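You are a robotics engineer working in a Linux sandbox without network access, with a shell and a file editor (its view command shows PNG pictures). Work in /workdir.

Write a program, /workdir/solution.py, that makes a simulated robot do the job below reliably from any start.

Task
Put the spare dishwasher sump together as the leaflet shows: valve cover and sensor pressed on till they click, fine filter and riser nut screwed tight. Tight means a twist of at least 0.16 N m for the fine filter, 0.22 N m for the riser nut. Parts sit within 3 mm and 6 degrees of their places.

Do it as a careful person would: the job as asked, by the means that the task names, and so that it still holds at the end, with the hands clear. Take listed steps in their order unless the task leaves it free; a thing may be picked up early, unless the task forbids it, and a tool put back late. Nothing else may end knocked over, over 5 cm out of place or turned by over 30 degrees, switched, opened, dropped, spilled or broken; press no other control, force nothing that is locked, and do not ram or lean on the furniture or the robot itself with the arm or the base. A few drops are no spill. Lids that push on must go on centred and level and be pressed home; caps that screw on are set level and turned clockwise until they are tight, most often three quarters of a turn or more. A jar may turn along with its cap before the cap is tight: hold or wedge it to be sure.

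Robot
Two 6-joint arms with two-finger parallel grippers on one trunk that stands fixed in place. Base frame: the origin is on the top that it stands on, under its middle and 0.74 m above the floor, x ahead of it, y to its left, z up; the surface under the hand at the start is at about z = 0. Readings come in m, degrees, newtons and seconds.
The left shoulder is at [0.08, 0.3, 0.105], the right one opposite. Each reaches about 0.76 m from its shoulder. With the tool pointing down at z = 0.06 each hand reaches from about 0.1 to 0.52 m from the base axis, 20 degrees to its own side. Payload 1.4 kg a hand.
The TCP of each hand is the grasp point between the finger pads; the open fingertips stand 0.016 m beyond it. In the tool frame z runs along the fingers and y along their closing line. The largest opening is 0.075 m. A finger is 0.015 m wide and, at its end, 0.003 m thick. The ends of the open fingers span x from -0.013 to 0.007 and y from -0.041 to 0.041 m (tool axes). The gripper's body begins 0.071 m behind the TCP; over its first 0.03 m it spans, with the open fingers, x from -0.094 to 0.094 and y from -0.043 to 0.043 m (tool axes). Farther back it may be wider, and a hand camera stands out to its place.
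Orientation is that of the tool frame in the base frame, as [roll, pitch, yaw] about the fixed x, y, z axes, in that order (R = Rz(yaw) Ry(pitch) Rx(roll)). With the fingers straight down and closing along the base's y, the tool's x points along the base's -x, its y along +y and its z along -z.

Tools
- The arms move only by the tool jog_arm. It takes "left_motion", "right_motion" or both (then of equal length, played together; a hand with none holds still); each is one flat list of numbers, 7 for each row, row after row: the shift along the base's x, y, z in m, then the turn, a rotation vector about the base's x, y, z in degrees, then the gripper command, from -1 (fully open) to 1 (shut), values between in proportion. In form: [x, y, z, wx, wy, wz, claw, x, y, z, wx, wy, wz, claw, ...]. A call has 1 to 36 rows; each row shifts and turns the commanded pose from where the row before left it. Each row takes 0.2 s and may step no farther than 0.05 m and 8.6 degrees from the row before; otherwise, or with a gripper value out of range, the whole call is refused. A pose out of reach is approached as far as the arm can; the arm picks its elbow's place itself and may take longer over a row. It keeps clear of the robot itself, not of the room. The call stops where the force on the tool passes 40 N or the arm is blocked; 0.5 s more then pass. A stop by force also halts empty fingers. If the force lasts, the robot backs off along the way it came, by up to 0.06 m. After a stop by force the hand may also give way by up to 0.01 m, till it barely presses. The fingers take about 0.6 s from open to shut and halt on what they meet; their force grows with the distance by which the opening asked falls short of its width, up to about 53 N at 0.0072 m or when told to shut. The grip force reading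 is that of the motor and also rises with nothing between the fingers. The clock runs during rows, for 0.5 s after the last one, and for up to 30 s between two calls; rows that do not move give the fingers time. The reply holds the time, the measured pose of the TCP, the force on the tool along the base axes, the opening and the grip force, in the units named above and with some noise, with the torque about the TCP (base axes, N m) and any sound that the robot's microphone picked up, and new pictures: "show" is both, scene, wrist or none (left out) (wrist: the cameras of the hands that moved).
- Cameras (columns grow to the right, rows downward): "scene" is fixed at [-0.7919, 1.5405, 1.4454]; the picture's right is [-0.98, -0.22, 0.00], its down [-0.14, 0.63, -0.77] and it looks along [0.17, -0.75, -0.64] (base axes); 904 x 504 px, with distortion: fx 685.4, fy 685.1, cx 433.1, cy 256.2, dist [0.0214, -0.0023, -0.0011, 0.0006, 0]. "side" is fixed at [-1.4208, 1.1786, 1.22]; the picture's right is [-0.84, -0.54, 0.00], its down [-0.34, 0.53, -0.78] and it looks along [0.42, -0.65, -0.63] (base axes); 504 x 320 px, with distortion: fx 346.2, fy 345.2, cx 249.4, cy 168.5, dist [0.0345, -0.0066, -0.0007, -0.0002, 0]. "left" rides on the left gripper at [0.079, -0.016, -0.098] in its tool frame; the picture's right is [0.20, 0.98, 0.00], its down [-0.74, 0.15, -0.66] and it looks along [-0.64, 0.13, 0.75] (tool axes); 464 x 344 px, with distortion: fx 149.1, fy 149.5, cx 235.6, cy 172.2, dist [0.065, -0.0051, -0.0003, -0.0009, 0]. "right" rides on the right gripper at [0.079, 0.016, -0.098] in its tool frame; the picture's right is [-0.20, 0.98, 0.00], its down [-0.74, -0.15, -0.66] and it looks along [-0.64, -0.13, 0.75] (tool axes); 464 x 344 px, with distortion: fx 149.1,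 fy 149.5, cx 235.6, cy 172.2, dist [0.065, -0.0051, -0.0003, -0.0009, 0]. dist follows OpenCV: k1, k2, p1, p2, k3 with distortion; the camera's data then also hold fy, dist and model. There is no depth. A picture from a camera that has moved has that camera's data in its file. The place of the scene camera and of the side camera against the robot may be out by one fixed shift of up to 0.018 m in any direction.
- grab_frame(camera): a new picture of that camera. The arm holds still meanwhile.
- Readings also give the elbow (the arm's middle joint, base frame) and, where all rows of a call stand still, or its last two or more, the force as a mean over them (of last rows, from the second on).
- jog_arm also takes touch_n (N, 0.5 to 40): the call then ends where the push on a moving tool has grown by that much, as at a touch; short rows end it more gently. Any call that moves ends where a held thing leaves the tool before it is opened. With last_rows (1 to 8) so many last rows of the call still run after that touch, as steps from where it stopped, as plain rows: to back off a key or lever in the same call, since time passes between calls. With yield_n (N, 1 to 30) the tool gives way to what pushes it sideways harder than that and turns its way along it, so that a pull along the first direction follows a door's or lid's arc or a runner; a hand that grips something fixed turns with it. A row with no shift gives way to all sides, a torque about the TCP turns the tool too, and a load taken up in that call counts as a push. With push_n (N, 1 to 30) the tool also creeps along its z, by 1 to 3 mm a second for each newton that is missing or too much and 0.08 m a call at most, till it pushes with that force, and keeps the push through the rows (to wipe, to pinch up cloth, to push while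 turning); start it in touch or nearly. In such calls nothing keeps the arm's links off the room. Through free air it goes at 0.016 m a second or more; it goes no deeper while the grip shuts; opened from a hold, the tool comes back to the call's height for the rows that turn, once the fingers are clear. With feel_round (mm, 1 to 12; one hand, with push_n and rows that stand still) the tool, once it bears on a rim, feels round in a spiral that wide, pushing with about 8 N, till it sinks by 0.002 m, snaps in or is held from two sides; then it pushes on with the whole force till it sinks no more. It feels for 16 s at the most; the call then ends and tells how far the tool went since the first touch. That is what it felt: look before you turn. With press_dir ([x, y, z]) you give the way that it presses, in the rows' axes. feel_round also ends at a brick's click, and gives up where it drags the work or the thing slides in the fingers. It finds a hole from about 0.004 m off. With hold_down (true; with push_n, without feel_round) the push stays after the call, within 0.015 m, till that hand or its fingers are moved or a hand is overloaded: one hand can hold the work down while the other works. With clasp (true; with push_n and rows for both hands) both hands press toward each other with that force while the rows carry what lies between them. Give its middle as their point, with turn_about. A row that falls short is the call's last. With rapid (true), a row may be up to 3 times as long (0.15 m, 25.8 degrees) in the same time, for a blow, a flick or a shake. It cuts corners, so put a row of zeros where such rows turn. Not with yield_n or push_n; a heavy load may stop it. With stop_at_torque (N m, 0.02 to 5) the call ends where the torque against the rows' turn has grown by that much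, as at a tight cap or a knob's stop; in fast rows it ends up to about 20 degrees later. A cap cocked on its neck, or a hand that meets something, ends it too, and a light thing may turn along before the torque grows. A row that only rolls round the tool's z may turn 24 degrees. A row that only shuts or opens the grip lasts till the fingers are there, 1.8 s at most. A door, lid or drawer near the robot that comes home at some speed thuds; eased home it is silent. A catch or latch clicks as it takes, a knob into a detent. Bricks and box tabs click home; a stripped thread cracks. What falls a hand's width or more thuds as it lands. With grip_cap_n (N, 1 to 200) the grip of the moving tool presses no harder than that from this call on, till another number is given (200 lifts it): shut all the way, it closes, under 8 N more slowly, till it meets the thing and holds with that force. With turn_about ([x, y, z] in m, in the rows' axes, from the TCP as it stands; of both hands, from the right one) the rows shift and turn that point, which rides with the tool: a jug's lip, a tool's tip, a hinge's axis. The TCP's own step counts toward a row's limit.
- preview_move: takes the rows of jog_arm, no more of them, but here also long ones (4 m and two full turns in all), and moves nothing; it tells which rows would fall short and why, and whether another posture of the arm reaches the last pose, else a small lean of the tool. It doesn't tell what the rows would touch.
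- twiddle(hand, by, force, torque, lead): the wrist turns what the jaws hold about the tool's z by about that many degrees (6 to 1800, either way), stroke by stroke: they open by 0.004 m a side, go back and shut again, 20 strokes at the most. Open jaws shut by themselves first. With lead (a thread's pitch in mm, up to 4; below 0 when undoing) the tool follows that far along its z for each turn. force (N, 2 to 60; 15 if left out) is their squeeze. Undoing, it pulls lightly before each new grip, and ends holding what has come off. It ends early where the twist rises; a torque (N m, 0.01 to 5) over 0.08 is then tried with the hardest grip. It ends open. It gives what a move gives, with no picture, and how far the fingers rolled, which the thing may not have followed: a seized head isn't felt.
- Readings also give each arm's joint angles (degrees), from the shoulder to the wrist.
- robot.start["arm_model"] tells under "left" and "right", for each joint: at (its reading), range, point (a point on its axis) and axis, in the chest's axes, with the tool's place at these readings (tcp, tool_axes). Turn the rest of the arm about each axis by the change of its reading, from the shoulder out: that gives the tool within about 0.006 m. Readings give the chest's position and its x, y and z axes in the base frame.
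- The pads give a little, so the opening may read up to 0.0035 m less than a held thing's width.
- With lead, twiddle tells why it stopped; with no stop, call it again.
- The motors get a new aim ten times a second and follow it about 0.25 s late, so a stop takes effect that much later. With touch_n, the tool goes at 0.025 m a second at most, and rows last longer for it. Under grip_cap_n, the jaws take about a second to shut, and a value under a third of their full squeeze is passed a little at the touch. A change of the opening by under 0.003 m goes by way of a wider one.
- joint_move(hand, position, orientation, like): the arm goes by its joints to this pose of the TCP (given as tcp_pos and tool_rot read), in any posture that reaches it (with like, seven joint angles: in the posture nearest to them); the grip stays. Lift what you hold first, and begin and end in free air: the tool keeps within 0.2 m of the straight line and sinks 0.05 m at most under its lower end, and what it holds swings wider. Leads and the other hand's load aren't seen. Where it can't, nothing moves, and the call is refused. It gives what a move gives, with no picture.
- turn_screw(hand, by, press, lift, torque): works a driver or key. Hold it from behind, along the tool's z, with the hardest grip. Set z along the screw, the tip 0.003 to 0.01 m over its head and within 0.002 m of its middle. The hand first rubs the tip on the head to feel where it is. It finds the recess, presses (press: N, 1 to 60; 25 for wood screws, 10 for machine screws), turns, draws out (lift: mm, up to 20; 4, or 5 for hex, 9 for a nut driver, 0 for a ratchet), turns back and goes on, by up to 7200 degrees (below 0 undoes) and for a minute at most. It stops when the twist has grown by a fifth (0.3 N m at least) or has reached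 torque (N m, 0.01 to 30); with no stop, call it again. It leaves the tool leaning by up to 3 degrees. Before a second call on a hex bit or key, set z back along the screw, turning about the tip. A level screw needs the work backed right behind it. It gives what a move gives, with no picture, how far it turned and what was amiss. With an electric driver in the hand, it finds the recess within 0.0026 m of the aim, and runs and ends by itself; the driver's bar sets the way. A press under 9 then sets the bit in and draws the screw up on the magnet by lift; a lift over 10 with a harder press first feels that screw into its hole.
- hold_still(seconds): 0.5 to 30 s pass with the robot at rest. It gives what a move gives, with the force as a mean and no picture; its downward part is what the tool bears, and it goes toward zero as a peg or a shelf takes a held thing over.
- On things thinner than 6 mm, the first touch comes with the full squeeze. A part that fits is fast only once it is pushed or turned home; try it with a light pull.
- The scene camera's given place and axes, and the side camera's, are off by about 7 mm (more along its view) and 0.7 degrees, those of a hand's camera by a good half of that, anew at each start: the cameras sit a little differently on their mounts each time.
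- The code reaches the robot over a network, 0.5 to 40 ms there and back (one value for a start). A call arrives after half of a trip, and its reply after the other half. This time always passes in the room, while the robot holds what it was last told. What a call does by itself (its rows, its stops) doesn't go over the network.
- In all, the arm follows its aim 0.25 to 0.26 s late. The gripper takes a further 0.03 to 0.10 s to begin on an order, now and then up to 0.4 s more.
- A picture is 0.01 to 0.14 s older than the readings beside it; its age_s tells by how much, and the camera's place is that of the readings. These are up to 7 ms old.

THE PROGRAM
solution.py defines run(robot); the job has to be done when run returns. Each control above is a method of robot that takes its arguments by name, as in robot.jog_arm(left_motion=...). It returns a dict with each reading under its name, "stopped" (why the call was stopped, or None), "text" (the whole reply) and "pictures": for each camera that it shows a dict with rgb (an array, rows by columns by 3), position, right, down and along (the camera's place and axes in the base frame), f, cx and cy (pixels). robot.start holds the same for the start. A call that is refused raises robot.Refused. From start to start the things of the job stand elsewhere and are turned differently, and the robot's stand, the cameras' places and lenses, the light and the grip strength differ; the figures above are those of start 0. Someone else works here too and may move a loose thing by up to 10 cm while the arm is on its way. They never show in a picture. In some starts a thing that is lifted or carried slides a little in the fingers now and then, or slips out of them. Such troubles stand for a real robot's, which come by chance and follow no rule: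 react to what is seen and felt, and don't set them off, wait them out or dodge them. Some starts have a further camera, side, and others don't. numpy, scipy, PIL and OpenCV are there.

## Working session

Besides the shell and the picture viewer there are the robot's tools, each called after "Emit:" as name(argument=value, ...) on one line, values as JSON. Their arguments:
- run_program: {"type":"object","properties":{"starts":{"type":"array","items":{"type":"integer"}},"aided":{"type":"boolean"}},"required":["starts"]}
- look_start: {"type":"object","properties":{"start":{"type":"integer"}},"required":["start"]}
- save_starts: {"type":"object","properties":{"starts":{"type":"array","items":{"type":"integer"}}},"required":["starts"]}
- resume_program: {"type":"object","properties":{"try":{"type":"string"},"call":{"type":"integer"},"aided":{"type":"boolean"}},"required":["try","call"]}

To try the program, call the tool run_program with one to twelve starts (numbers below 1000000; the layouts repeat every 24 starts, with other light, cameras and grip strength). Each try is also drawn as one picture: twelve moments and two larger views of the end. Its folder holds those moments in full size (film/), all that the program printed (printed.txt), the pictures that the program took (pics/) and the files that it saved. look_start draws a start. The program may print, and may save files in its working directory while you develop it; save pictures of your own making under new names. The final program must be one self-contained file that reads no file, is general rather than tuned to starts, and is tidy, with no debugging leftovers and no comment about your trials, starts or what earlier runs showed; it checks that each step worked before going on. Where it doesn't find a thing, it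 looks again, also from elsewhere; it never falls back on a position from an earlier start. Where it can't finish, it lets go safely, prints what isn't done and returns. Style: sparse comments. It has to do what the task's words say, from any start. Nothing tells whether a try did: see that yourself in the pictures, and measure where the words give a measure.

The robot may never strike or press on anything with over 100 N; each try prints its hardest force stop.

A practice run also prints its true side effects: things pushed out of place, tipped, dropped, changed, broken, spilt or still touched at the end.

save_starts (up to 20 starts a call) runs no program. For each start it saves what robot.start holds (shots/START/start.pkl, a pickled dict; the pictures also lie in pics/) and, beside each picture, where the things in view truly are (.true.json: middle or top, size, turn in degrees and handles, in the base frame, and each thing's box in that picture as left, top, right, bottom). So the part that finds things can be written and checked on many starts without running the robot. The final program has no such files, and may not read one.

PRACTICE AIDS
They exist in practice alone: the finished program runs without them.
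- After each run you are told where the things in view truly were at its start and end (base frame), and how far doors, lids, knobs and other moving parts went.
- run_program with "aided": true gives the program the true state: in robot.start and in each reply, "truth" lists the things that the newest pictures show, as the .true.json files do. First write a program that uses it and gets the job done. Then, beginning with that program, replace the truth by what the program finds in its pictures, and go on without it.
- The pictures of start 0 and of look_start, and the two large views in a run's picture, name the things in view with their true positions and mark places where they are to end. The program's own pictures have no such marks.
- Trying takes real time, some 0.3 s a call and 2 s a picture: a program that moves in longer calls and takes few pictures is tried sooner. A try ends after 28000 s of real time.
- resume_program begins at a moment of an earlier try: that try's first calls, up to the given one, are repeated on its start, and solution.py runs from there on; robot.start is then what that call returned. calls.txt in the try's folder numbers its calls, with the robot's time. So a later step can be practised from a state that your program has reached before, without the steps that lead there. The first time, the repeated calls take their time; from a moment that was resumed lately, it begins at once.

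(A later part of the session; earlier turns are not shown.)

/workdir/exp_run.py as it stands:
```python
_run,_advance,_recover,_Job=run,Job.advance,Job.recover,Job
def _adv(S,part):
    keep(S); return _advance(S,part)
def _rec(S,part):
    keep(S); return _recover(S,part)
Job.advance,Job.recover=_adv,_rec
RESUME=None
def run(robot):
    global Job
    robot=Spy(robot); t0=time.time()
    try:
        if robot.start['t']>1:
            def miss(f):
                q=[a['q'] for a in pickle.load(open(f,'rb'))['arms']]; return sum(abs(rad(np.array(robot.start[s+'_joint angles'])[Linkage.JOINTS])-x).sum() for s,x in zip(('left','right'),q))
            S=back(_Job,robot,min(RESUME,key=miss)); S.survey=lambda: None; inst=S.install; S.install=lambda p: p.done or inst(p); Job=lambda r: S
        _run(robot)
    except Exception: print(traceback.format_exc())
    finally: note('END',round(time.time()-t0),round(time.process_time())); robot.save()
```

View /workdir/v/a.png

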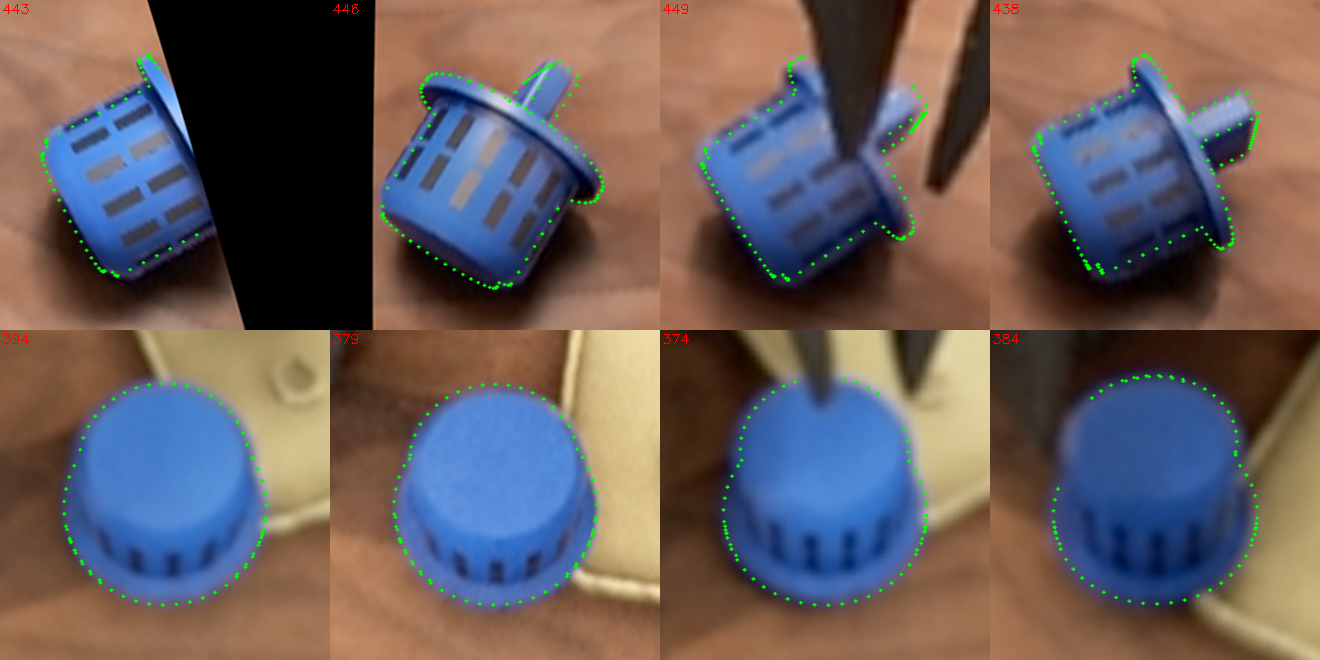

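```bash
cd /workdir && wc -l src/*.py && cat mk.sh build.py
```

```text
  118 src/00_base.py
  117 src/10_linkage.py
  174 src/15_shapes.py
   81 src/17_parts.py
   93 src/20_view.py
   91 src/30_calibrate.py
   92 src/35_fit.py
   88 src/36_find.py
  213 src/40_robot.py
  187 src/50_scene.py
  222 src/60_handling.py
  228 src/70_job.py
 1704 total
#!/bin/bash
# mk.sh [run@call ...] : dev build of the whole program, able to resume from these states
python3 build.py exp_common.py exp_run.py
L=""; for x in "$@"; do f=/workdir/runs/${x%@*}/state_${x#*@}.pkl; [ -f $f ] || echo MISSING $f; L="$L'$f',"; done
sed -i "s#^RESUME=None#RESUME=[$L]#" solution.py
python3 -m py_compile solution.py
"""python3 build.py [exp.py]: concatenates src/*.py (+ an experiment) into lib.py / solution.py"""
import glob,sys
def text(): return '\n\n\n'.join(open(f).read().strip('\n') for f in sorted(glob.glob('/workdir/src/*.py')))+'\n'
def lib():
    open('/workdir/lib.py','w').write(text())
if __name__=='__main__':
    lib(); t=text()
    for f in sys.argv[1:]: t+='\n\n'+open(f).read()
    open('/workdir/solution.py','w').write(t)
```

```bash
cd /workdir && cat src/00_base.py src/15_shapes.py src/17_parts.py
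```

```text
"""Assembles the spare dishwasher sump with two arms and their hand cameras."""
from collections import namedtuple
from contextlib import suppress
from copy import copy
from functools import cached_property, reduce
from itertools import product

import cv2
import numpy as np
from numpy.linalg import inv, norm
from scipy.sparse import csr_matrix
from scipy.spatial.transform import Rotation

UP = np.array([0.0, 0.0, 1.0])
DOWN = np.diag([-1.0, 1.0, -1.0])
BENCH = (-0.04, -0.72), (0.58, 0.72)
SPHERE = np.array([p / norm(p) for p in product((-1, 0, 1), repeat=3) if any(p)])
rad, deg = np.radians, np.degrees


class Trouble(Exception):
    pass


class NoWay(Trouble):
    pass


def rot(v):
    return cv2.Rodrigues(np.array(v, float))[0]


def rotvec(R):
    return Rotation.from_matrix(R.reshape(-1, 3, 3)).as_rotvec().reshape(R.shape[:-1])


def mended(R):
    return Rotation.from_matrix(R).as_matrix()


def frame(p=(0, 0, 0), R=None):
    T = np.eye(4)
    T[:3, 3] = p
    if R is not None:
        T[:3, :3] = R
    return T


def twist(x):
    return frame(x[:3], rot(x[3:]))


def tipped(degrees):
    return rot([0, rad(degrees), 0])


def flat(p, yaw=0.0):
    return frame(p, rot(UP * yaw))


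def nudged(T, x):
    """T shifted by x[:3] and turned about its own origin by x[3:], both in the outer axes."""
    return frame(T[:3, 3] + x[:3], rot(x[3:]) @ T[:3, :3])


def offset(A, B):
    turn = rotvec(B[..., :3, :3] @ A[..., :3, :3].swapaxes(-1, -2))
    return np.concatenate([B[..., :3, 3] - A[..., :3, 3], turn], -1)


def carry(T, P):
    P = np.asarray(P)
    return P @ T[..., :3, :3].swapaxes(-1, -2) + (T[..., None, :3, 3] if P.ndim > 1 else T[..., :3, 3])


def hand_pose(p, yaw=0.0, pitch=0.0, roll=0.0):
    """Fingers down, the camera looking along yaw; pitch swings the fingers the way it looks."""
    return frame(p, rot(UP * yaw) @ rot([0, -pitch, 0]) @ rot([roll, 0, 0]) @ DOWN)


def backed(hand, distance):
    """The hand's pose moved upward, within the plane of its fingers."""
    across = hand[:3, 1]
    return frame(distance * unit(UP - across[2] * across)) @ hand


def heading(T):
    return np.arctan2(T[1, 0], T[0, 0])


def hand_yaw(T):
    return np.arctan2(-T[..., 0, 1], T[..., 1, 1])


def wrap(a, period=2 * np.pi):
    return (a + period / 2) % period - period / 2


def unit(v):
    return v / np.maximum(norm(v, axis=-1, keepdims=True), 1e-12)


def cross(a, b):
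    return a[..., [1, 2, 0]] * b[..., [2, 0, 1]] - a[..., [2, 0, 1]] * b[..., [1, 2, 0]]


def skew(v):
    return cross(np.eye(3), v[..., None, :])


def blur(image, sigma):
    return cv2.GaussianBlur(image, (0, 0), sigma)


def sample(image, uv, how=cv2.INTER_LINEAR, border=cv2.BORDER_REPLICATE):
    uv = np.asarray(uv, np.float32)
    out = cv2.remap(image, uv.reshape(-1, uv.shape[-2], 2), None, how, borderMode=border)
    return out.reshape(uv.shape[:-1] + image.shape[2:])
class Solid:
    """A box, or an upright drum, between these bounds (mm) of a frame."""

    def __init__(self, xs, ys, zs, drum=False, pose=np.eye(4)):
        bounds = np.array([xs, ys, zs], float) / 1000
        self.pose, self.half, self.drum = pose @ frame(bounds.mean(1)), np.ptp(bounds, axis=1) / 2, drum

    def at(self, pose):
        moved = copy(self)
        moved.pose = pose @ self.pose
        return moved

    @property
    def top(self):
        return self.pose[2, 3] + np.abs(self.pose[2, :3]) @ self.half

    def skin(self):
        """Points along the top and bottom edges."""
        around = np.array([(np.cos(a), np.sin(a)) for a in np.arange(16) * np.pi / 8])
        if not self.drum:
            around /= np.abs(around).max(1, keepdims=True)
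        return carry(self.pose, np.array([(*p, z) for p in around for z in (-1, 1)]) * self.half)

    def gap(self, P):
        x, y, z = np.moveaxis(np.abs((P - self.pose[:3, 3]) @ self.pose[:3, :3]), -1, 0)
        x, y = (np.hypot(x, y) - self.half[0],) * 2 if self.drum else (x - self.half[0], y - self.half[1])
        z = z - self.half[2]
        outside = np.maximum(x, 0) ** 2 + np.maximum(z, 0) ** 2 + (0 if self.drum else np.maximum(y, 0) ** 2)
        return np.sqrt(outside) + np.minimum(np.maximum(np.maximum(x, y), z), 0)

    def blocks(self, P, eye, inset=0.0):
        """Whether the lines from these points to the eye pass through, deeper than the inset."""
        P, way, half = (P - self.pose[:3, 3]) @ self.pose[:3, :3], (eye - P) @ self.pose[:3, :3] + 1e-12, self.half - inset
        enter, leave = np.sort((np.array([[-half], [half]]) - P) / way, axis=0)
        if self.drum:
            a, b, c = ((u[:, :2] * v[:, :2]).sum(1, keepdims=True) for u, v in ((way, way), (P, way), (P, P)))
            root = np.sqrt(np.maximum(b * b - a * (c - half[0] ** 2), 0))
            enter[:, :2], leave[:, :2] = (-b - root) / a, (-b + root) / a
        return np.maximum(enter.max(1), 0) < np.minimum(leave.min(1), 1)


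class Heap:
    """What rises to this height from the marked cells of the bench."""

    def __init__(self, marked, step, height):
        outside, inside = (cv2.distanceTransform(m.astype(np.uint8), cv2.DIST_L2, 5) for m in (~marked, marked))
        self.away, self.step, self.height = np.clip((outside - inside) * step, -1, 1), step, height

    def gap(self, P):
        i, j = np.moveaxis(np.round((P[..., :2] - BENCH[0]) / self.step).astype(int), -1, 0)
        away = self.away[np.clip(i, 0, len(self.away) - 1), np.clip(j, 0, self.away.shape[1] - 1)]
        return np.maximum(away, P[..., 2] - self.height)

    def blocks(self, P, eye, inset=0.0):
        share = (0.65 * self.height - P[:, 2:]) / (eye[2] - P[:, 2:])
        return (share[:, 0] > 0) & (self.gap(P + share * (eye - P)) < -inset)


def drum(radius, zs, x=0, y=0):
    return Solid((x - radius, x + radius), (y - radius, y + radius), zs, True)


def fence(outer, inner, zs):
    (a, b), (c, d) = outer, inner
    return [Solid(xs, ys, zs) for xs, ys in (((c, a), (-b, b)), ((-a, -c), (-b, b)),
                                             ((-a, a), (d, b)), ((-a, a), (-b, -d)))]


def nearby(solids, point, reach):
    return [solid for solid in solids if solid.gap(point) < reach]


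def gap(solids, P):
    return reduce(np.minimum, (solid.gap(P) for solid in solids), np.full(P.shape[:-1], 1.0))


def hidden(solids, P, eye, lead=0.0, inset=0.0):
    """Which points the solids hide, leaving out the first stretch of the way to the eye."""
    P = P + lead * unit(eye - P)
    return reduce(np.logical_or, (solid.blocks(P, eye, inset) for solid in solids), np.zeros(len(P), bool))


# An edge is a row: point, direction, and the colour that grows to its left as seen (zeros for any change).
BRIGHT, ANY = np.full(3, 1 / 3), np.zeros(3)


def edges_along(corners, spacing, colour=BRIGHT):
    rows = []
    for a, b in zip(np.array(corners[:-1], float), np.array(corners[1:], float)):
        for t in np.linspace(0.12, 0.88, int(norm(b - a) / spacing) + 2):
            rows.append(np.r_[(a + t * (b - a)) / 1000, unit(b - a), colour])
    return np.array(rows)


def circle(radius, z, colour, x=0, y=0):
    n = int(18 + 1.2 * radius)
    c, s = np.cos(np.arange(n) * 2 * np.pi / n), np.sin(np.arange(n) * 2 * np.pi / n)
    return np.c_[(radius * np.c_[c, s, 0 * c] + [x, y, z]) / 1000, -s, c, 0 * c, np.tile(colour, (n, 1))]


def oblong(a, b, z, colour, x=0, y=0, spacing=12):
    turn = [(1, -1), (1, 1), (-1, 1), (-1, -1), (1, -1)]
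    return edges_along([(x + i * a, y + j * b, z) for i, j in turn], spacing, colour)


class Shape:
    """What a thing fills and which edges it shows, in its own frame."""

    def __init__(self, solids, lines=()):
        self.solids = solids
        self.lines = np.vstack([np.zeros((0, 9)), *lines])
        self.height = max(solid.top for solid in solids)
        self.radius = max(solid.half[:2].max() for solid in solids)
        self.skin = np.vstack([solid.skin() for solid in solids])

    def at(self, pose):
        return [solid.at(pose) for solid in self.solids]

    def outline(self, eye):
        return self.lines[:0]

    def edges(self, eye):
        rows = np.vstack([self.lines, self.outline(eye)])
        return rows[~hidden(self.solids, rows[:, :3], eye, 0.002, 0.0002)]


class Turned(Shape):
    """A stack of drums, each (radius, bottom, top) in mm."""

    def __init__(self, steps, colour, lines=(), extras=()):
        super().__init__([drum(r, zs) for r, *zs in steps] + list(extras), lines)
        self.steps, self.colour = np.array(steps, float), colour
        self.rims = np.vstack([circle(r, z, colour) for r, *zs in steps for z in zs])

    def outline(self, eye):
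        rows = [self.rims]
        for (r, low, high), way in product(self.steps, (-1, 1)):
            a = np.arctan2(eye[1], eye[0]) + way * np.arccos(min(1, r / 1000 / norm(eye[:2])))
            rows.append(edges_along([(r * np.cos(a), r * np.sin(a), z) for z in (low, high)], 5, self.colour))
        rows = np.vstack(rows)
        aside = 0.0004 * unit(cross(eye - rows[:, :3], rows[:, 3:6]))
        left, right = (hidden(self.solids[:len(self.steps)], rows[:, :3] + a, eye, -0.1) for a in (aside, -aside))
        side = left * 1 - right
        rows[:, 3:6] *= side[:, None]
        return rows[side != 0]


class Ball(Turned):
    def edges(self, eye):
        middle = UP * self.radius
        R = Rotation.align_vectors([unit(eye - middle)], [UP])[0].as_matrix()
        rows = circle(1000 * self.radius, 0, self.colour)
        return np.c_[middle + rows[:, :3] @ R.T, rows[:, 3:6] @ R.T, rows[:, 6:]]


WELL, RISER, SEAT, SOCKET = (0, 42), (20, -48), (-28, -12), (-30, -58)
SUMP = Shape(
    [Solid((-62, 62), (-92, 92), (0, 39.5)), *fence((62, 92), (54, 82), (0, 61.5)),
     *fence((62, 92), (58, 88), (0, 65.7)), Solid((62, 120), (-55, 65), (0, 56)), Solid((-88, -62), (-64, -36), (0, 36)),
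     drum(10, (0, 81), *RISER), drum(17, (0, 52.3), *RISER), drum(11, (0, 49.3), *SEAT), drum(8.4, (0, 47.3), *SOCKET)],
    [circle(26.8, 39.7, -BRIGHT, *WELL), circle(8.9, 49.3, -BRIGHT, *SEAT), circle(11, 49.3, BRIGHT, *SEAT),
     circle(5.45, 47.3, -BRIGHT, *SOCKET), circle(8.4, 47.3, BRIGHT, *SOCKET), circle(7.3, 81.2, -BRIGHT, *RISER),
     oblong(62, 92, 65.8, BRIGHT), oblong(58.2, 88.1, 65.8, -BRIGHT), oblong(54, 82.1, 61.6, -BRIGHT)])


TIP = 0.016
# A finger's cuts from the tip up (mm): place along the tool, its back edge, its thickness.
FINGER = np.array([(16, -6, 2.5), (8, -11, 4), (0, -17, 5.5), (-13, -29, 8), (-25, -38, 13), (-38, -48, 19),
                   (-50, -66, 25), (-58, -90, 26), (-72, -90, 26)]) / 1000


def finger_cut(cut, width, way, count=2):
    z, back, thick = cut
    return [(x, way * (width / 2 + y), z) for x in np.linspace(back, 0.006, count) for y in (0, thick)]
# A paint is a range of hues (degrees), a range of colour depths and, if given, the most light.
PLAIN, RED, GREEN = ((0, 360), (0, 0.19)), ((-25, 15), (0.7, 9)), ((115, 170), (0.45, 9))
CLOTHS = {RED: ((-25, 24), (0.17, 9)), GREEN: ((115, 170), (0.17, 9))}
TRAYS = [(((58, 105), (0.13, 0.6)), Shape([Solid((-110, 110), (-100, 100), (0, 4)), *fence((110, 100), (106, 96), (0, 14)),
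                                          drum(9.5, (0, 12), -70, -63), drum(8, (0, 7), -70, 61)])),
         (((-150, -105), (0.2, 0.9)), Shape([Solid((-110, 110), (-100, 100), (0, 4)), *fence((110, 100), (106, 96), (0, 16)),
                                              Solid((72, 78), (-75, 75), (0, 12)), Solid((-16, -10), (-75, 75), (0, 12)),
                                              drum(15, (0, 12), -75, 0)]))]


UPRIGHT, LYING, INVERTED = 0, 90, 180


class Part:
    """A loose part: its looks, its place in the sump's frame, and how it is held and put in (mm, N, N m)."""

    def __init__(self, name, shape, paint, home, grip, depth, width, entry, rims=(), squeeze=60, rests=(UPRIGHT,),
                 folds=24, turn=0, drop=0, lean=(0, 0), draw=(0, 0), clicks=False, torque=0, leeway=2.8):
        self.name, self.shape, self.paint, self.squeeze, self.rests, self.folds = name, shape, paint, squeeze, rests, folds
        self.home, self.grip = flat(np.array(home) / 1000, rad(turn)), frame(np.array(grip) / 1000)
        self.depth, self.width, self.entry, self.leeway = np.array([depth, width, entry, leeway]) / 1000
        self.rims, self.drop = np.array(rims) / 1000, frame(UP * drop / 1000, rot(rad([*lean, 0])))
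        self.draw, self.clicks, self.torque = np.r_[draw, 0] / 1000, clicks, torque
        self.pose, self.unseen_at, self.done = None, np.zeros(3), False

    @property
    def middle(self):
        return carry(self.pose, UP * self.shape.height / 2)

    @property
    def tilt(self):
        return deg(np.arccos(np.clip(self.pose[2, 2], -1, 1)))

    def laid(self, spot, yaw, stance):
        """The pose in which the part, in this stance and then turned, rests on this spot."""
        pose = frame(spot, rot(UP * yaw) @ stance) @ frame(-UP * self.shape.height / 2)
        return frame(UP * (spot[2] - carry(pose, self.shape.skin)[:, 2].min())) @ pose

    def holds(self, tilts):
        """Poses of the gripping hand in the part's frame, tilted from its axis by these angles."""
        holds = []
        for tilt, yaw in product(rad(tilts), rad([90, -90] if self.folds == 1 else [0])):
            depth = np.interp(abs(tilt), rad([0, 35, 60, 90, 130]), [self.depth, self.depth - 0.003, 0.003, 0.005, 0.0008])
            holds.append(self.grip @ hand_pose((0, 0, 0), yaw, tilt) @ frame(UP * (depth - TIP)))
        return np.array(holds)

    def spins(self, pose):
        """The poses in which the part looks the same."""
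        if self.folds > 2:
            pose = pose @ flat((0, 0, 0), np.arctan2(pose[2, 1], pose[2, 0] + 1e-6))
        return pose @ np.array([flat((0, 0, 0), 2 * np.pi * k / self.folds) for k in range(self.folds)])


def parts():
    red, orange, yellow, green, blue = 0.7 * np.array([(1, -1, 0), (1, 0, -1), (0.3, 0.7, -1), (-1, 1, 0), (-1, 0, 1)])
    seal = Turned([(15.5, 0, 1.4), (16.8, 1.4, 6.3), (15.5, 6.3, 7.7)], red, [circle(11.7, 7, -red)])
    sensor = Turned([(4.6, 0, 7), (8, 7, 17.6), (6.6, 17.6, 19)], green, [circle(3.9, 19, -green)])
    cover = Turned([(14.9, 0, 15), (14, 15, 16)], yellow, [circle(11.5, 0, -BRIGHT)])
    plate = Shape([Solid((-57, 57), (-87, 87), (0, 1.9)), Solid((-37.6, -29.8), (-29, 3.4), (0, 19.5))],
                  [oblong(57, 87, 2, BRIGHT, spacing=8), circle(24.5, 2, -BRIGHT, *WELL), circle(12, 2, -BRIGHT, *RISER),
                   *(oblong(a, 16.2, z, -BRIGHT, -33.7, -12.8, 5) for a, z in ((3.9, 2), (3.4, 19.8)))])
    nut = Turned([(17.6, 0, 1), (18.6, 1, 17), (17.6, 17, 18)], ANY, [circle(11.5, z, -BRIGHT) for z in (0, 18)])
    mesh = Turned([(24, 0, 50), (29.6, 50, 52.5), (26.7, 52.5, 67.5)], ANY, [circle(20.4, 67.5, -BRIGHT)])
    strainer = Turned([(18.5, 0, 31), (25.2, 31, 33.5)], blue, [oblong(16, 3.5, z, ANY, spacing=3) for z in (33.6, 50)],
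                      [Solid((-16, 16), (-3.5, 3.5), (33.5, 49.9))])
    anyhow = UPRIGHT, LYING, INVERTED
    return [Part("riser seal", seal, RED, (*RISER, 52.7), (0, 14, 3.8), 3, 6, 87, squeeze=12,
                 drop=27.3, lean=(20, 0), draw=(0, 3), leeway=8),
            Part("valve ball", Ball([(7.8, 0, 15.6)], orange), ((43, 72), (0.8, 9)), (*SEAT, 40.2), (0, 0, 7.8), 6, 16, 50,
                 squeeze=30, drop=8.5, leeway=4),
            Part("water sensor", sensor, GREEN, (*SOCKET, 41.3), (0, 0, 13), 5, 16, 47.5, [47.5], 40, anyhow, clicks=True),
            Part("valve cover", cover, ((76, 100), (0.6, 9)), (*SEAT, 42.8), (0, 0, 9), 6, 30, 57, [50.2], 40, anyhow,
                 clicks=True),
            Part("sieve plate", plate, PLAIN, (0, 0, 61.6), (-33.7, -12.8, 12), 8, 9, 83, [82.2], folds=1,
                 drop=6.3, lean=(2.5, -2.5), draw=(-2.5, -2.5), leeway=1.5),
            Part("riser nut", nut, ((0, 360), (0, 0.25), 4.6), (*RISER, 63.6), (0, 0, 10), 7, 37.4, 81, [81], rests=(UPRIGHT, LYING),
                 drop=10, torque=0.22),
            Part("fine filter", mesh, PLAIN, (*WELL, 14.3), (0, 0, 61), 7, 53.4, 63.6, [63.6, 39.7], rests=anyhow,
                 drop=3, torque=0.16),
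            Part("coarse strainer", strainer, ((-150, -110), (0.5, 9)), (*WELL, 51.3), (0, 0, 43), 8, 7, 82, [82], 40,
                 (UPRIGHT, LYING), folds=2, turn=90)]
```

```bash
cd /workdir && cat src/20_view.py src/35_fit.py src/36_find.py
```

```text
def camera_pose(picture):
    return frame(picture["position"], mended(np.transpose([picture[k] for k in ("right", "down", "along")])))


class View:
    """A hand camera's picture, with the pose that it was truly taken from."""

    def __init__(self, arm, arms, reply):
        picture = reply["pictures"][arm.side]
        self.arm, self.q, self.width = arm, arm.angles(reply), reply[arm.side + "_grip_width"]
        self.others = [(other, other.angles(reply)) for other in arms if other is not arm]
        self.colours = np.asarray(picture["rgb"], np.float32)
        self.focus = np.array([picture["f"], picture.get("fy", picture["f"])])
        self.centre = np.array([picture["cx"], picture["cy"]])
        self.dist = np.array(picture.get("dist", np.zeros(5)), float)
        self.slop = np.zeros(6)
        self.update()

    def update(self):
        self.pose = nudged(self.arm.true(self.q) @ self.arm.mount, self.slop)
        self.hand = self.pose @ inv(self.arm.mount)
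        self.eye = self.pose[:3, 3]

    def local(self, P):
        return (P - self.eye) @ self.pose[:3, :3]

    def pixels(self, X):
        k1, k2, p1, p2, _ = self.dist
        depth = np.maximum(X[..., 2], 0.38 * np.hypot(X[..., 0], X[..., 1]))
        x, y = X[..., 0] / depth, X[..., 1] / depth
        r2 = x * x + y * y
        k = 1 + k1 * r2 + k2 * r2 * r2
        return np.stack([x * k + 2 * p1 * x * y + p2 * (r2 + 2 * x * x),
                         y * k + 2 * p2 * x * y + p1 * (r2 + 2 * y * y)], -1) * self.focus + self.centre

    def project(self, P):
        return self.pixels(self.local(np.asarray(P)))

    def shows(self, P, screens=()):
        """Which of these points neither the robot nor these solids hide."""
        uv = self.project(P)
        seen = sample(self.open, uv[None], cv2.INTER_NEAREST, cv2.BORDER_CONSTANT)[0] if len(P) else np.zeros(0)
        return (seen > 0) & (self.local(P)[:, 2] > 0.02) & ~hidden(screens, P, self.eye, 0.003)

    def pixel_size(self, P):
        """How much of a level surface one pixel covers at these points."""
        X = self.local(P)
        size = X[..., 2] * norm(X, axis=-1) / np.maximum(self.eye[2] - P[..., 2], 1e-3) / self.focus[0]
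        return np.where(X[..., 2] > 0.02, size, np.inf)

    @cached_property
    def open(self):
        """The pixels that the robot itself leaves free."""
        free = np.zeros(self.colours.shape[:2], np.uint8)
        free[3:-3, 3:-3] = 1
        hulls = [finger_cut(a, self.width, way) + finger_cut(b, self.width, way)
                 for a, b in zip(FINGER, FINGER[1:]) for way in (-1, 1)]
        for hull in hulls + [list(product((-0.09, 0.008), (-0.06, 0.06), (-0.063, -0.14)))]:
            cv2.fillConvexPoly(free, cv2.convexHull(self.project(carry(self.hand, hull)).round().astype(np.int32)), 0)
        balls = [ball for arm, q in self.others for ball in zip(*arm.body(q, 0.075))]
        balls += [(foot + UP * z, 0.056) for foot in (self.arm.foot, 0 * UP, self.arm.foot * [1, -1, 1]) for z in (0.02, 0.07, 0.12)]
        for middle, radius in balls + list(zip(*self.arm.body(self.q, self.width)))[:5]:
            uv = self.local(middle + max(radius, 0.008) * SPHERE)
            uv = self.pixels(uv[uv[:, 2] > 0.01])
            if len(uv) > 2:
                cv2.fillConvexPoly(free, cv2.convexHull(uv.astype(np.int32)), 0)
        return cv2.erode(free, np.ones((3, 3), np.uint8))

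    @cached_property
    def light(self):
        return np.log(self.colours.mean(-1) + 8)

    @cached_property
    def tints(self):
        logs = np.log(blur(self.colours, 1.0) + 4)
        return logs[..., 0] - logs[..., 1], logs[..., 1] - logs[..., 2]

    def paint(self, hues, depths, lightest=9):
        """The pixels whose hue (degrees) and depth of colour lie in these ranges."""
        depth, hue = cv2.cartToPolar(*self.tints, angleInDegrees=True)
        return (((hue - hues[0]) % 360 <= hues[1] - hues[0]) & (depth >= depths[0]) & (depth < depths[1])
                & (self.light < lightest)).astype(np.float32)

    @cached_property
    def wood(self):
        a, b = self.tints
        brown = (a > 0.25) & (a < 0.95) & (b > 0.12) & (b < 0.9) & (a < 2.2 * b + 0.1) & (b < 1.35 * a)
        return cv2.erode((brown & (self.light > 3.3)).astype(np.uint8), np.ones((5, 5), np.uint8))


def lattice(low, high, step, z=0.0):
    xs, ys = np.arange(low[0], high[0], step), np.arange(low[1], high[1], step)
    return np.stack(np.broadcast_arrays(xs[:, None], ys[None, :], z), -1)
def trace(view, rows, reach):
    """Where these edges really lie in the picture, their normals there, and how clear they are."""
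    uv = view.project(rows[:, :3])
    along = unit(view.project(rows[:, :3] + 1e-4 * rows[:, 3:6]) - uv)
    normal = along[:, ::-1] * [1, -1]
    steps = np.arange(-reach - 0.5, reach + 0.51, 0.5)
    profile = np.mean([sample(view.colours, (uv + a * along)[:, None] + steps[:, None] * normal[:, None],
                              cv2.INTER_CUBIC) for a in (-0.8, 0, 0.8)], 0)
    change = profile[:, 2:] - profile[:, :-2]
    slope = np.where(rows[:, 6:].any(1)[:, None], np.einsum("nsc,nc->ns", change, rows[:, 6:]),
                     norm(change, axis=-1) / 1.7)
    peak = np.clip((slope * np.exp(-0.5 * (steps[1:-1] / reach) ** 2)).argmax(1), 1, len(steps) - 4)
    a, b, c = (slope[np.arange(len(rows)), peak + k] for k in (-1, 0, 1))
    shift = 0.25 * (a - c) / np.minimum(a - 2 * b + c, -1e-6)
    clear = np.clip(b / (profile.mean((1, 2)) + 20) / 0.1, 0, 1) ** 2 * (np.abs(shift) < 0.6)
    return uv + (steps[peak + 1] + np.clip(shift, -0.6, 0.6))[:, None] * normal, normal, clear


def visible_edges(shape, pose, view, screens):
    rows = shape.edges(carry(inv(pose), view.eye))
    seen = np.c_[carry(pose, rows[:, :3]), rows[:, 3:6] @ pose[:3, :3].T, rows[:, 6:]]
    keep = view.shows(seen[:, :3], screens)
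    return rows[keep, :3], seen[keep]


Fit = namedtuple("Fit", "pose share merit odds")


def fit(shape, pose, views, spread, reaches=(4, 2.5, 1.5), screens=(), about=None):
    """The pose near this one at which the shape's edges meet the pictures'."""
    about = frame(pose[:3, 3]) if about is None else about
    basis, x, start = np.kron(np.eye(2), about[:3, :3]) * spread, np.zeros(6), pose
    basis[:3] += skew(about[:3, 3] - pose[:3, 3]) @ basis[3:]
    for reach in reaches:
        marks = [(view, P, *trace(view, rows, reach)) for view in views
                 for P, rows in [visible_edges(shape, pose, view, screens)] if len(P)]
        if sum(len(mark[1]) for mark in marks) < 8:
            return Fit(pose, 0.0, -np.inf, -np.inf)
        clear = np.concatenate([mark[-1] for mark in marks])
        for softness in (reach / 2, reach / 4, reach / 4):
            miss, J = [], []
            for view, P, target, normal, _ in marks:
                P = carry(pose, P)
                uv = view.project(P)
                slope = ((view.project(P + 1e-5 * np.eye(3)[:, None]) - uv) * normal).sum(-1).T / 1e-5
                miss.append(((uv - target) * normal).sum(1))
                J.append(np.c_[slope, cross(P - pose[:3, 3], slope)] @ basis)
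            miss, J = np.concatenate(miss), np.vstack(J)
            weighted = J.T * clear / (softness ** 2 + miss ** 2) / 2
            x -= np.linalg.solve(weighted @ J + np.eye(6), weighted @ miss + x)
            pose = nudged(start, basis @ x)
    met = (clear > 0.3) & (np.abs(miss) < 0.8)
    odds = (clear * np.log((0.64 + reach ** 2) / (0.64 + np.minimum(miss ** 2, reach ** 2)))).sum() - 0.4 * len(met) - x @ x
    return Fit(pose, met.mean(), met.sum() - 0.4 * len(met), odds)


def top_view(views, grid, image=lambda view: view.colours):
    """The median of what the views show at these points, and how many show each."""
    layers = []
    for view in views:
        uv = view.project(grid)
        seen = sample(view.open, uv, cv2.INTER_NEAREST, cv2.BORDER_CONSTANT) & (view.pixel_size(grid) < 0.004)
        if seen.any():
            layer = sample(image(view), uv).reshape(grid.shape[:2] + (-1,))
            layers.append(np.where(seen[..., None], layer, np.float32(np.inf)))
    layers = np.sort(layers, axis=0)
    count = np.isfinite(layers[..., :1]).sum(0)
    middle = np.take_along_axis(layers, np.stack([np.maximum(count - 1, 0) // 2, count // 2]), 0).mean(0)
    return np.where(count > 0, middle, 0), count[..., 0]


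def search(shape, views, height=0.0, step=0.003):
    """The level pose at which the shape's edges stand out most in the top views."""
    levels, scores = np.round(shape.lines[:, 2] / 0.008), 0
    r = int(norm(shape.lines[:, :2], axis=1).max() / step) + 3
    yaws = rad(np.arange(0, 360, 3))
    for level in np.unique(levels):
        rows = shape.lines[levels == level]
        grid = lattice(*BENCH, step, height + rows[:, 2].mean())
        layer = np.log(top_view(views, grid)[0] @ BRIGHT + 20).astype(np.float32)
        slopes = np.dstack([np.tanh(g / 0.1) for g in np.gradient(blur(layer, 0.8))])
        slopes, found = np.pad(slopes, ((r, r), (r, r), (0, 0))), np.zeros((len(yaws),) + layer.shape, np.float32)
        for total, yaw in zip(found, yaws):
            R = rot(UP * yaw)
            places = np.round(rows[:, :3] @ R.T / step).astype(int) + r
            lefts = cross(UP, rows[:, 3:6] @ R.T) * rows[:, 6:].sum(1, keepdims=True)
            kernel = np.zeros((2 * r + 1, 2 * r + 1, 2), np.float32)
            np.add.at(kernel, (places[:, 0], places[:, 1]), lefts[:, :2])
            total += cv2.matchTemplate(slopes, kernel, cv2.TM_CCORR)
        scores = scores + found
    k, i, j = np.unravel_index(scores.argmax(), scores.shape)
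    return flat((*grid[i, j, :2], height), yaws[k])
def closest(views, point, screens=(), count=6):
    showing = [view for view in views if norm(view.eye - point) < 0.5 and view.shows(point[None], screens)[0]]
    return sorted(showing, key=lambda view: norm(view.eye - point))[:count]


def coverage(views, grid, paint):
    """How much of what the views show at these points has this paint."""
    painted = total = np.zeros(grid.shape[:-1])
    for view in views:
        uv = view.project(grid)
        weight = sample(view.open, uv, cv2.INTER_NEAREST, cv2.BORDER_CONSTANT) / np.maximum(view.pixel_size(grid), 0.002) ** 2
        painted, total = painted + weight * sample(view.paint(*paint), uv), total + weight
    return (painted / (total + 2e4)).astype(np.float32)


def morphed(marked, *steps):
    """The mask after growing (above 0) or shrinking by each of these numbers of cells."""
    marked = marked.astype(np.uint8)
    for cells in steps:
        disc = cv2.getStructuringElement(cv2.MORPH_ELLIPSE, (2 * abs(cells) + 1,) * 2)
        marked = (cv2.dilate if cells > 0 else cv2.erode)(marked, disc)
    return marked > 0


def outlines(marked):
    return cv2.findContours(marked.T.astype(np.uint8), cv2.RETR_EXTERNAL, cv2.CHAIN_APPROX_NONE)[0]


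def walls(views, known):
    """The walls and the leaflet: the broad colourless things behind the work."""
    grid = lattice(*BENCH, 0.004)
    plain = (coverage(views, grid, ((0, 360), (0.2, 9))) < 0.5) & (gap(known, grid + 0.02 * UP) > 0.03)
    behind = np.cumprod(morphed(plain, 2, -14, 12)[::-1], 0)[::-1] * (grid[..., 0] > 0.12)
    return Heap(morphed(morphed(behind, 5) & plain, 2), 0.004, 1.0)


def cloth(views, paint):
    dyed = morphed(coverage(views, lattice(*BENCH, 0.003, 0.03), paint) > 0.35, -1, 5, -4)
    broad = [line[..., ::-1].copy() for line in outlines(dyed) if cv2.contourArea(line) > 300]
    marked = cv2.drawContours(np.zeros(dyed.shape, np.uint8), broad, -1, 1, cv2.FILLED)
    return Heap(morphed(marked, 9, -8), 0.003, 0.055)


def tray(views, paint):
    """The pose of the tray that has this paint, if it shows."""
    grid = lattice(*BENCH, 0.002, 0.012)
    for line in outlines(morphed(coverage(views, grid, paint) > 0.45, -1, 3, -2)):
        middle, size, turn = cv2.minAreaRect(line)
        if 85 < min(size) and max(size) < 130:
            return flat((*0.002 * np.array(middle) + BENCH[0], 0), wrap(rad(turn), np.pi / 2))


def blobs(part, views, grid, known):
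    """The spots of the grid, clear of the known things, over which the part's paint makes the best blots of its size."""
    radius, ring = part.shape.radius, part.paint in (RED, PLAIN)
    apart = norm(lattice((-20, -20), (21, 21), 1), axis=-1) * (grid[1, 0, 0] - grid[0, 0, 0])
    inside = (apart < 0.9 * radius) & (apart >= 0.65 * radius * ring)
    around = (apart > radius + 0.004) & (apart < radius + 0.014) | (apart < 0.45 * radius * (part.paint is RED))
    painted = coverage(views, grid + UP * part.shape.height * (0.9 if ring else 0.6), part.paint)
    score = cv2.filter2D(painted, -1, inside / inside.sum() - around / around.sum(), borderType=cv2.BORDER_REPLICATE)
    peaks = (score == cv2.dilate(score, np.ones((11, 11), np.uint8))) & (score > 0.15)
    points = grid[peaks][np.argsort(-score[peaks])]
    return points[gap(known, points + 0.01 * UP) > 0.004]


def painted(part, pose, views, screens):
    """The share of the part's side that shows its paint."""
    turn = np.linspace(0, 2 * np.pi, 12, endpoint=False)
    P = np.vstack([np.c_[0.8 * r * np.cos(turn), 0.8 * r * np.sin(turn), 0 * turn + (low + high) / 2]
                   for r, low, high in part.shape.steps / 1000])
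    P = carry(pose, P)
    shares = [sample(view.paint(*part.paint), view.project(P)[None])[0, view.shows(P, screens)] for view in views]
    return np.concatenate(shares + [[0]]).mean()


def stance(part, spot, views, screens, leeway, tilts):
    """How the part stands, lies or leans at about this spot; in doubt, upright."""
    shape, fits = part.shape, []
    for tilt in tilts:
        spread = [0.006, 0.006, leeway, *[0.25 if tilt % 90 else 0.03] * 2, 0.3 * (tilt == LYING)]
        fits += [fit(shape, part.laid(spot, yaw, tipped(tilt)), views, spread, (6, 3, 2, 1.5), screens)
                 for yaw in rad(range(0, 360 if tilt % 180 else 1, 40))]
    pose = max(fits, key=lambda found: found.merit * (1.3 if found.pose[2, 2] > 0.8 and found.merit > 0 else 1)).pose
    if part.folds == 2:
        fits = [fit(shape, pose @ flat((0, 0, 0), spin), views, [0.0005] * 3 + [0.01] * 3, (1.5,), screens)
                for spin in rad(range(0, 180, 6))]
        pose = max(fits, key=lambda found: found.merit).pose
    return fit(shape, pose, views, [0.003, 0.003, leeway, 0.05, 0.05, 0.03], (2, 1.5), screens)
```

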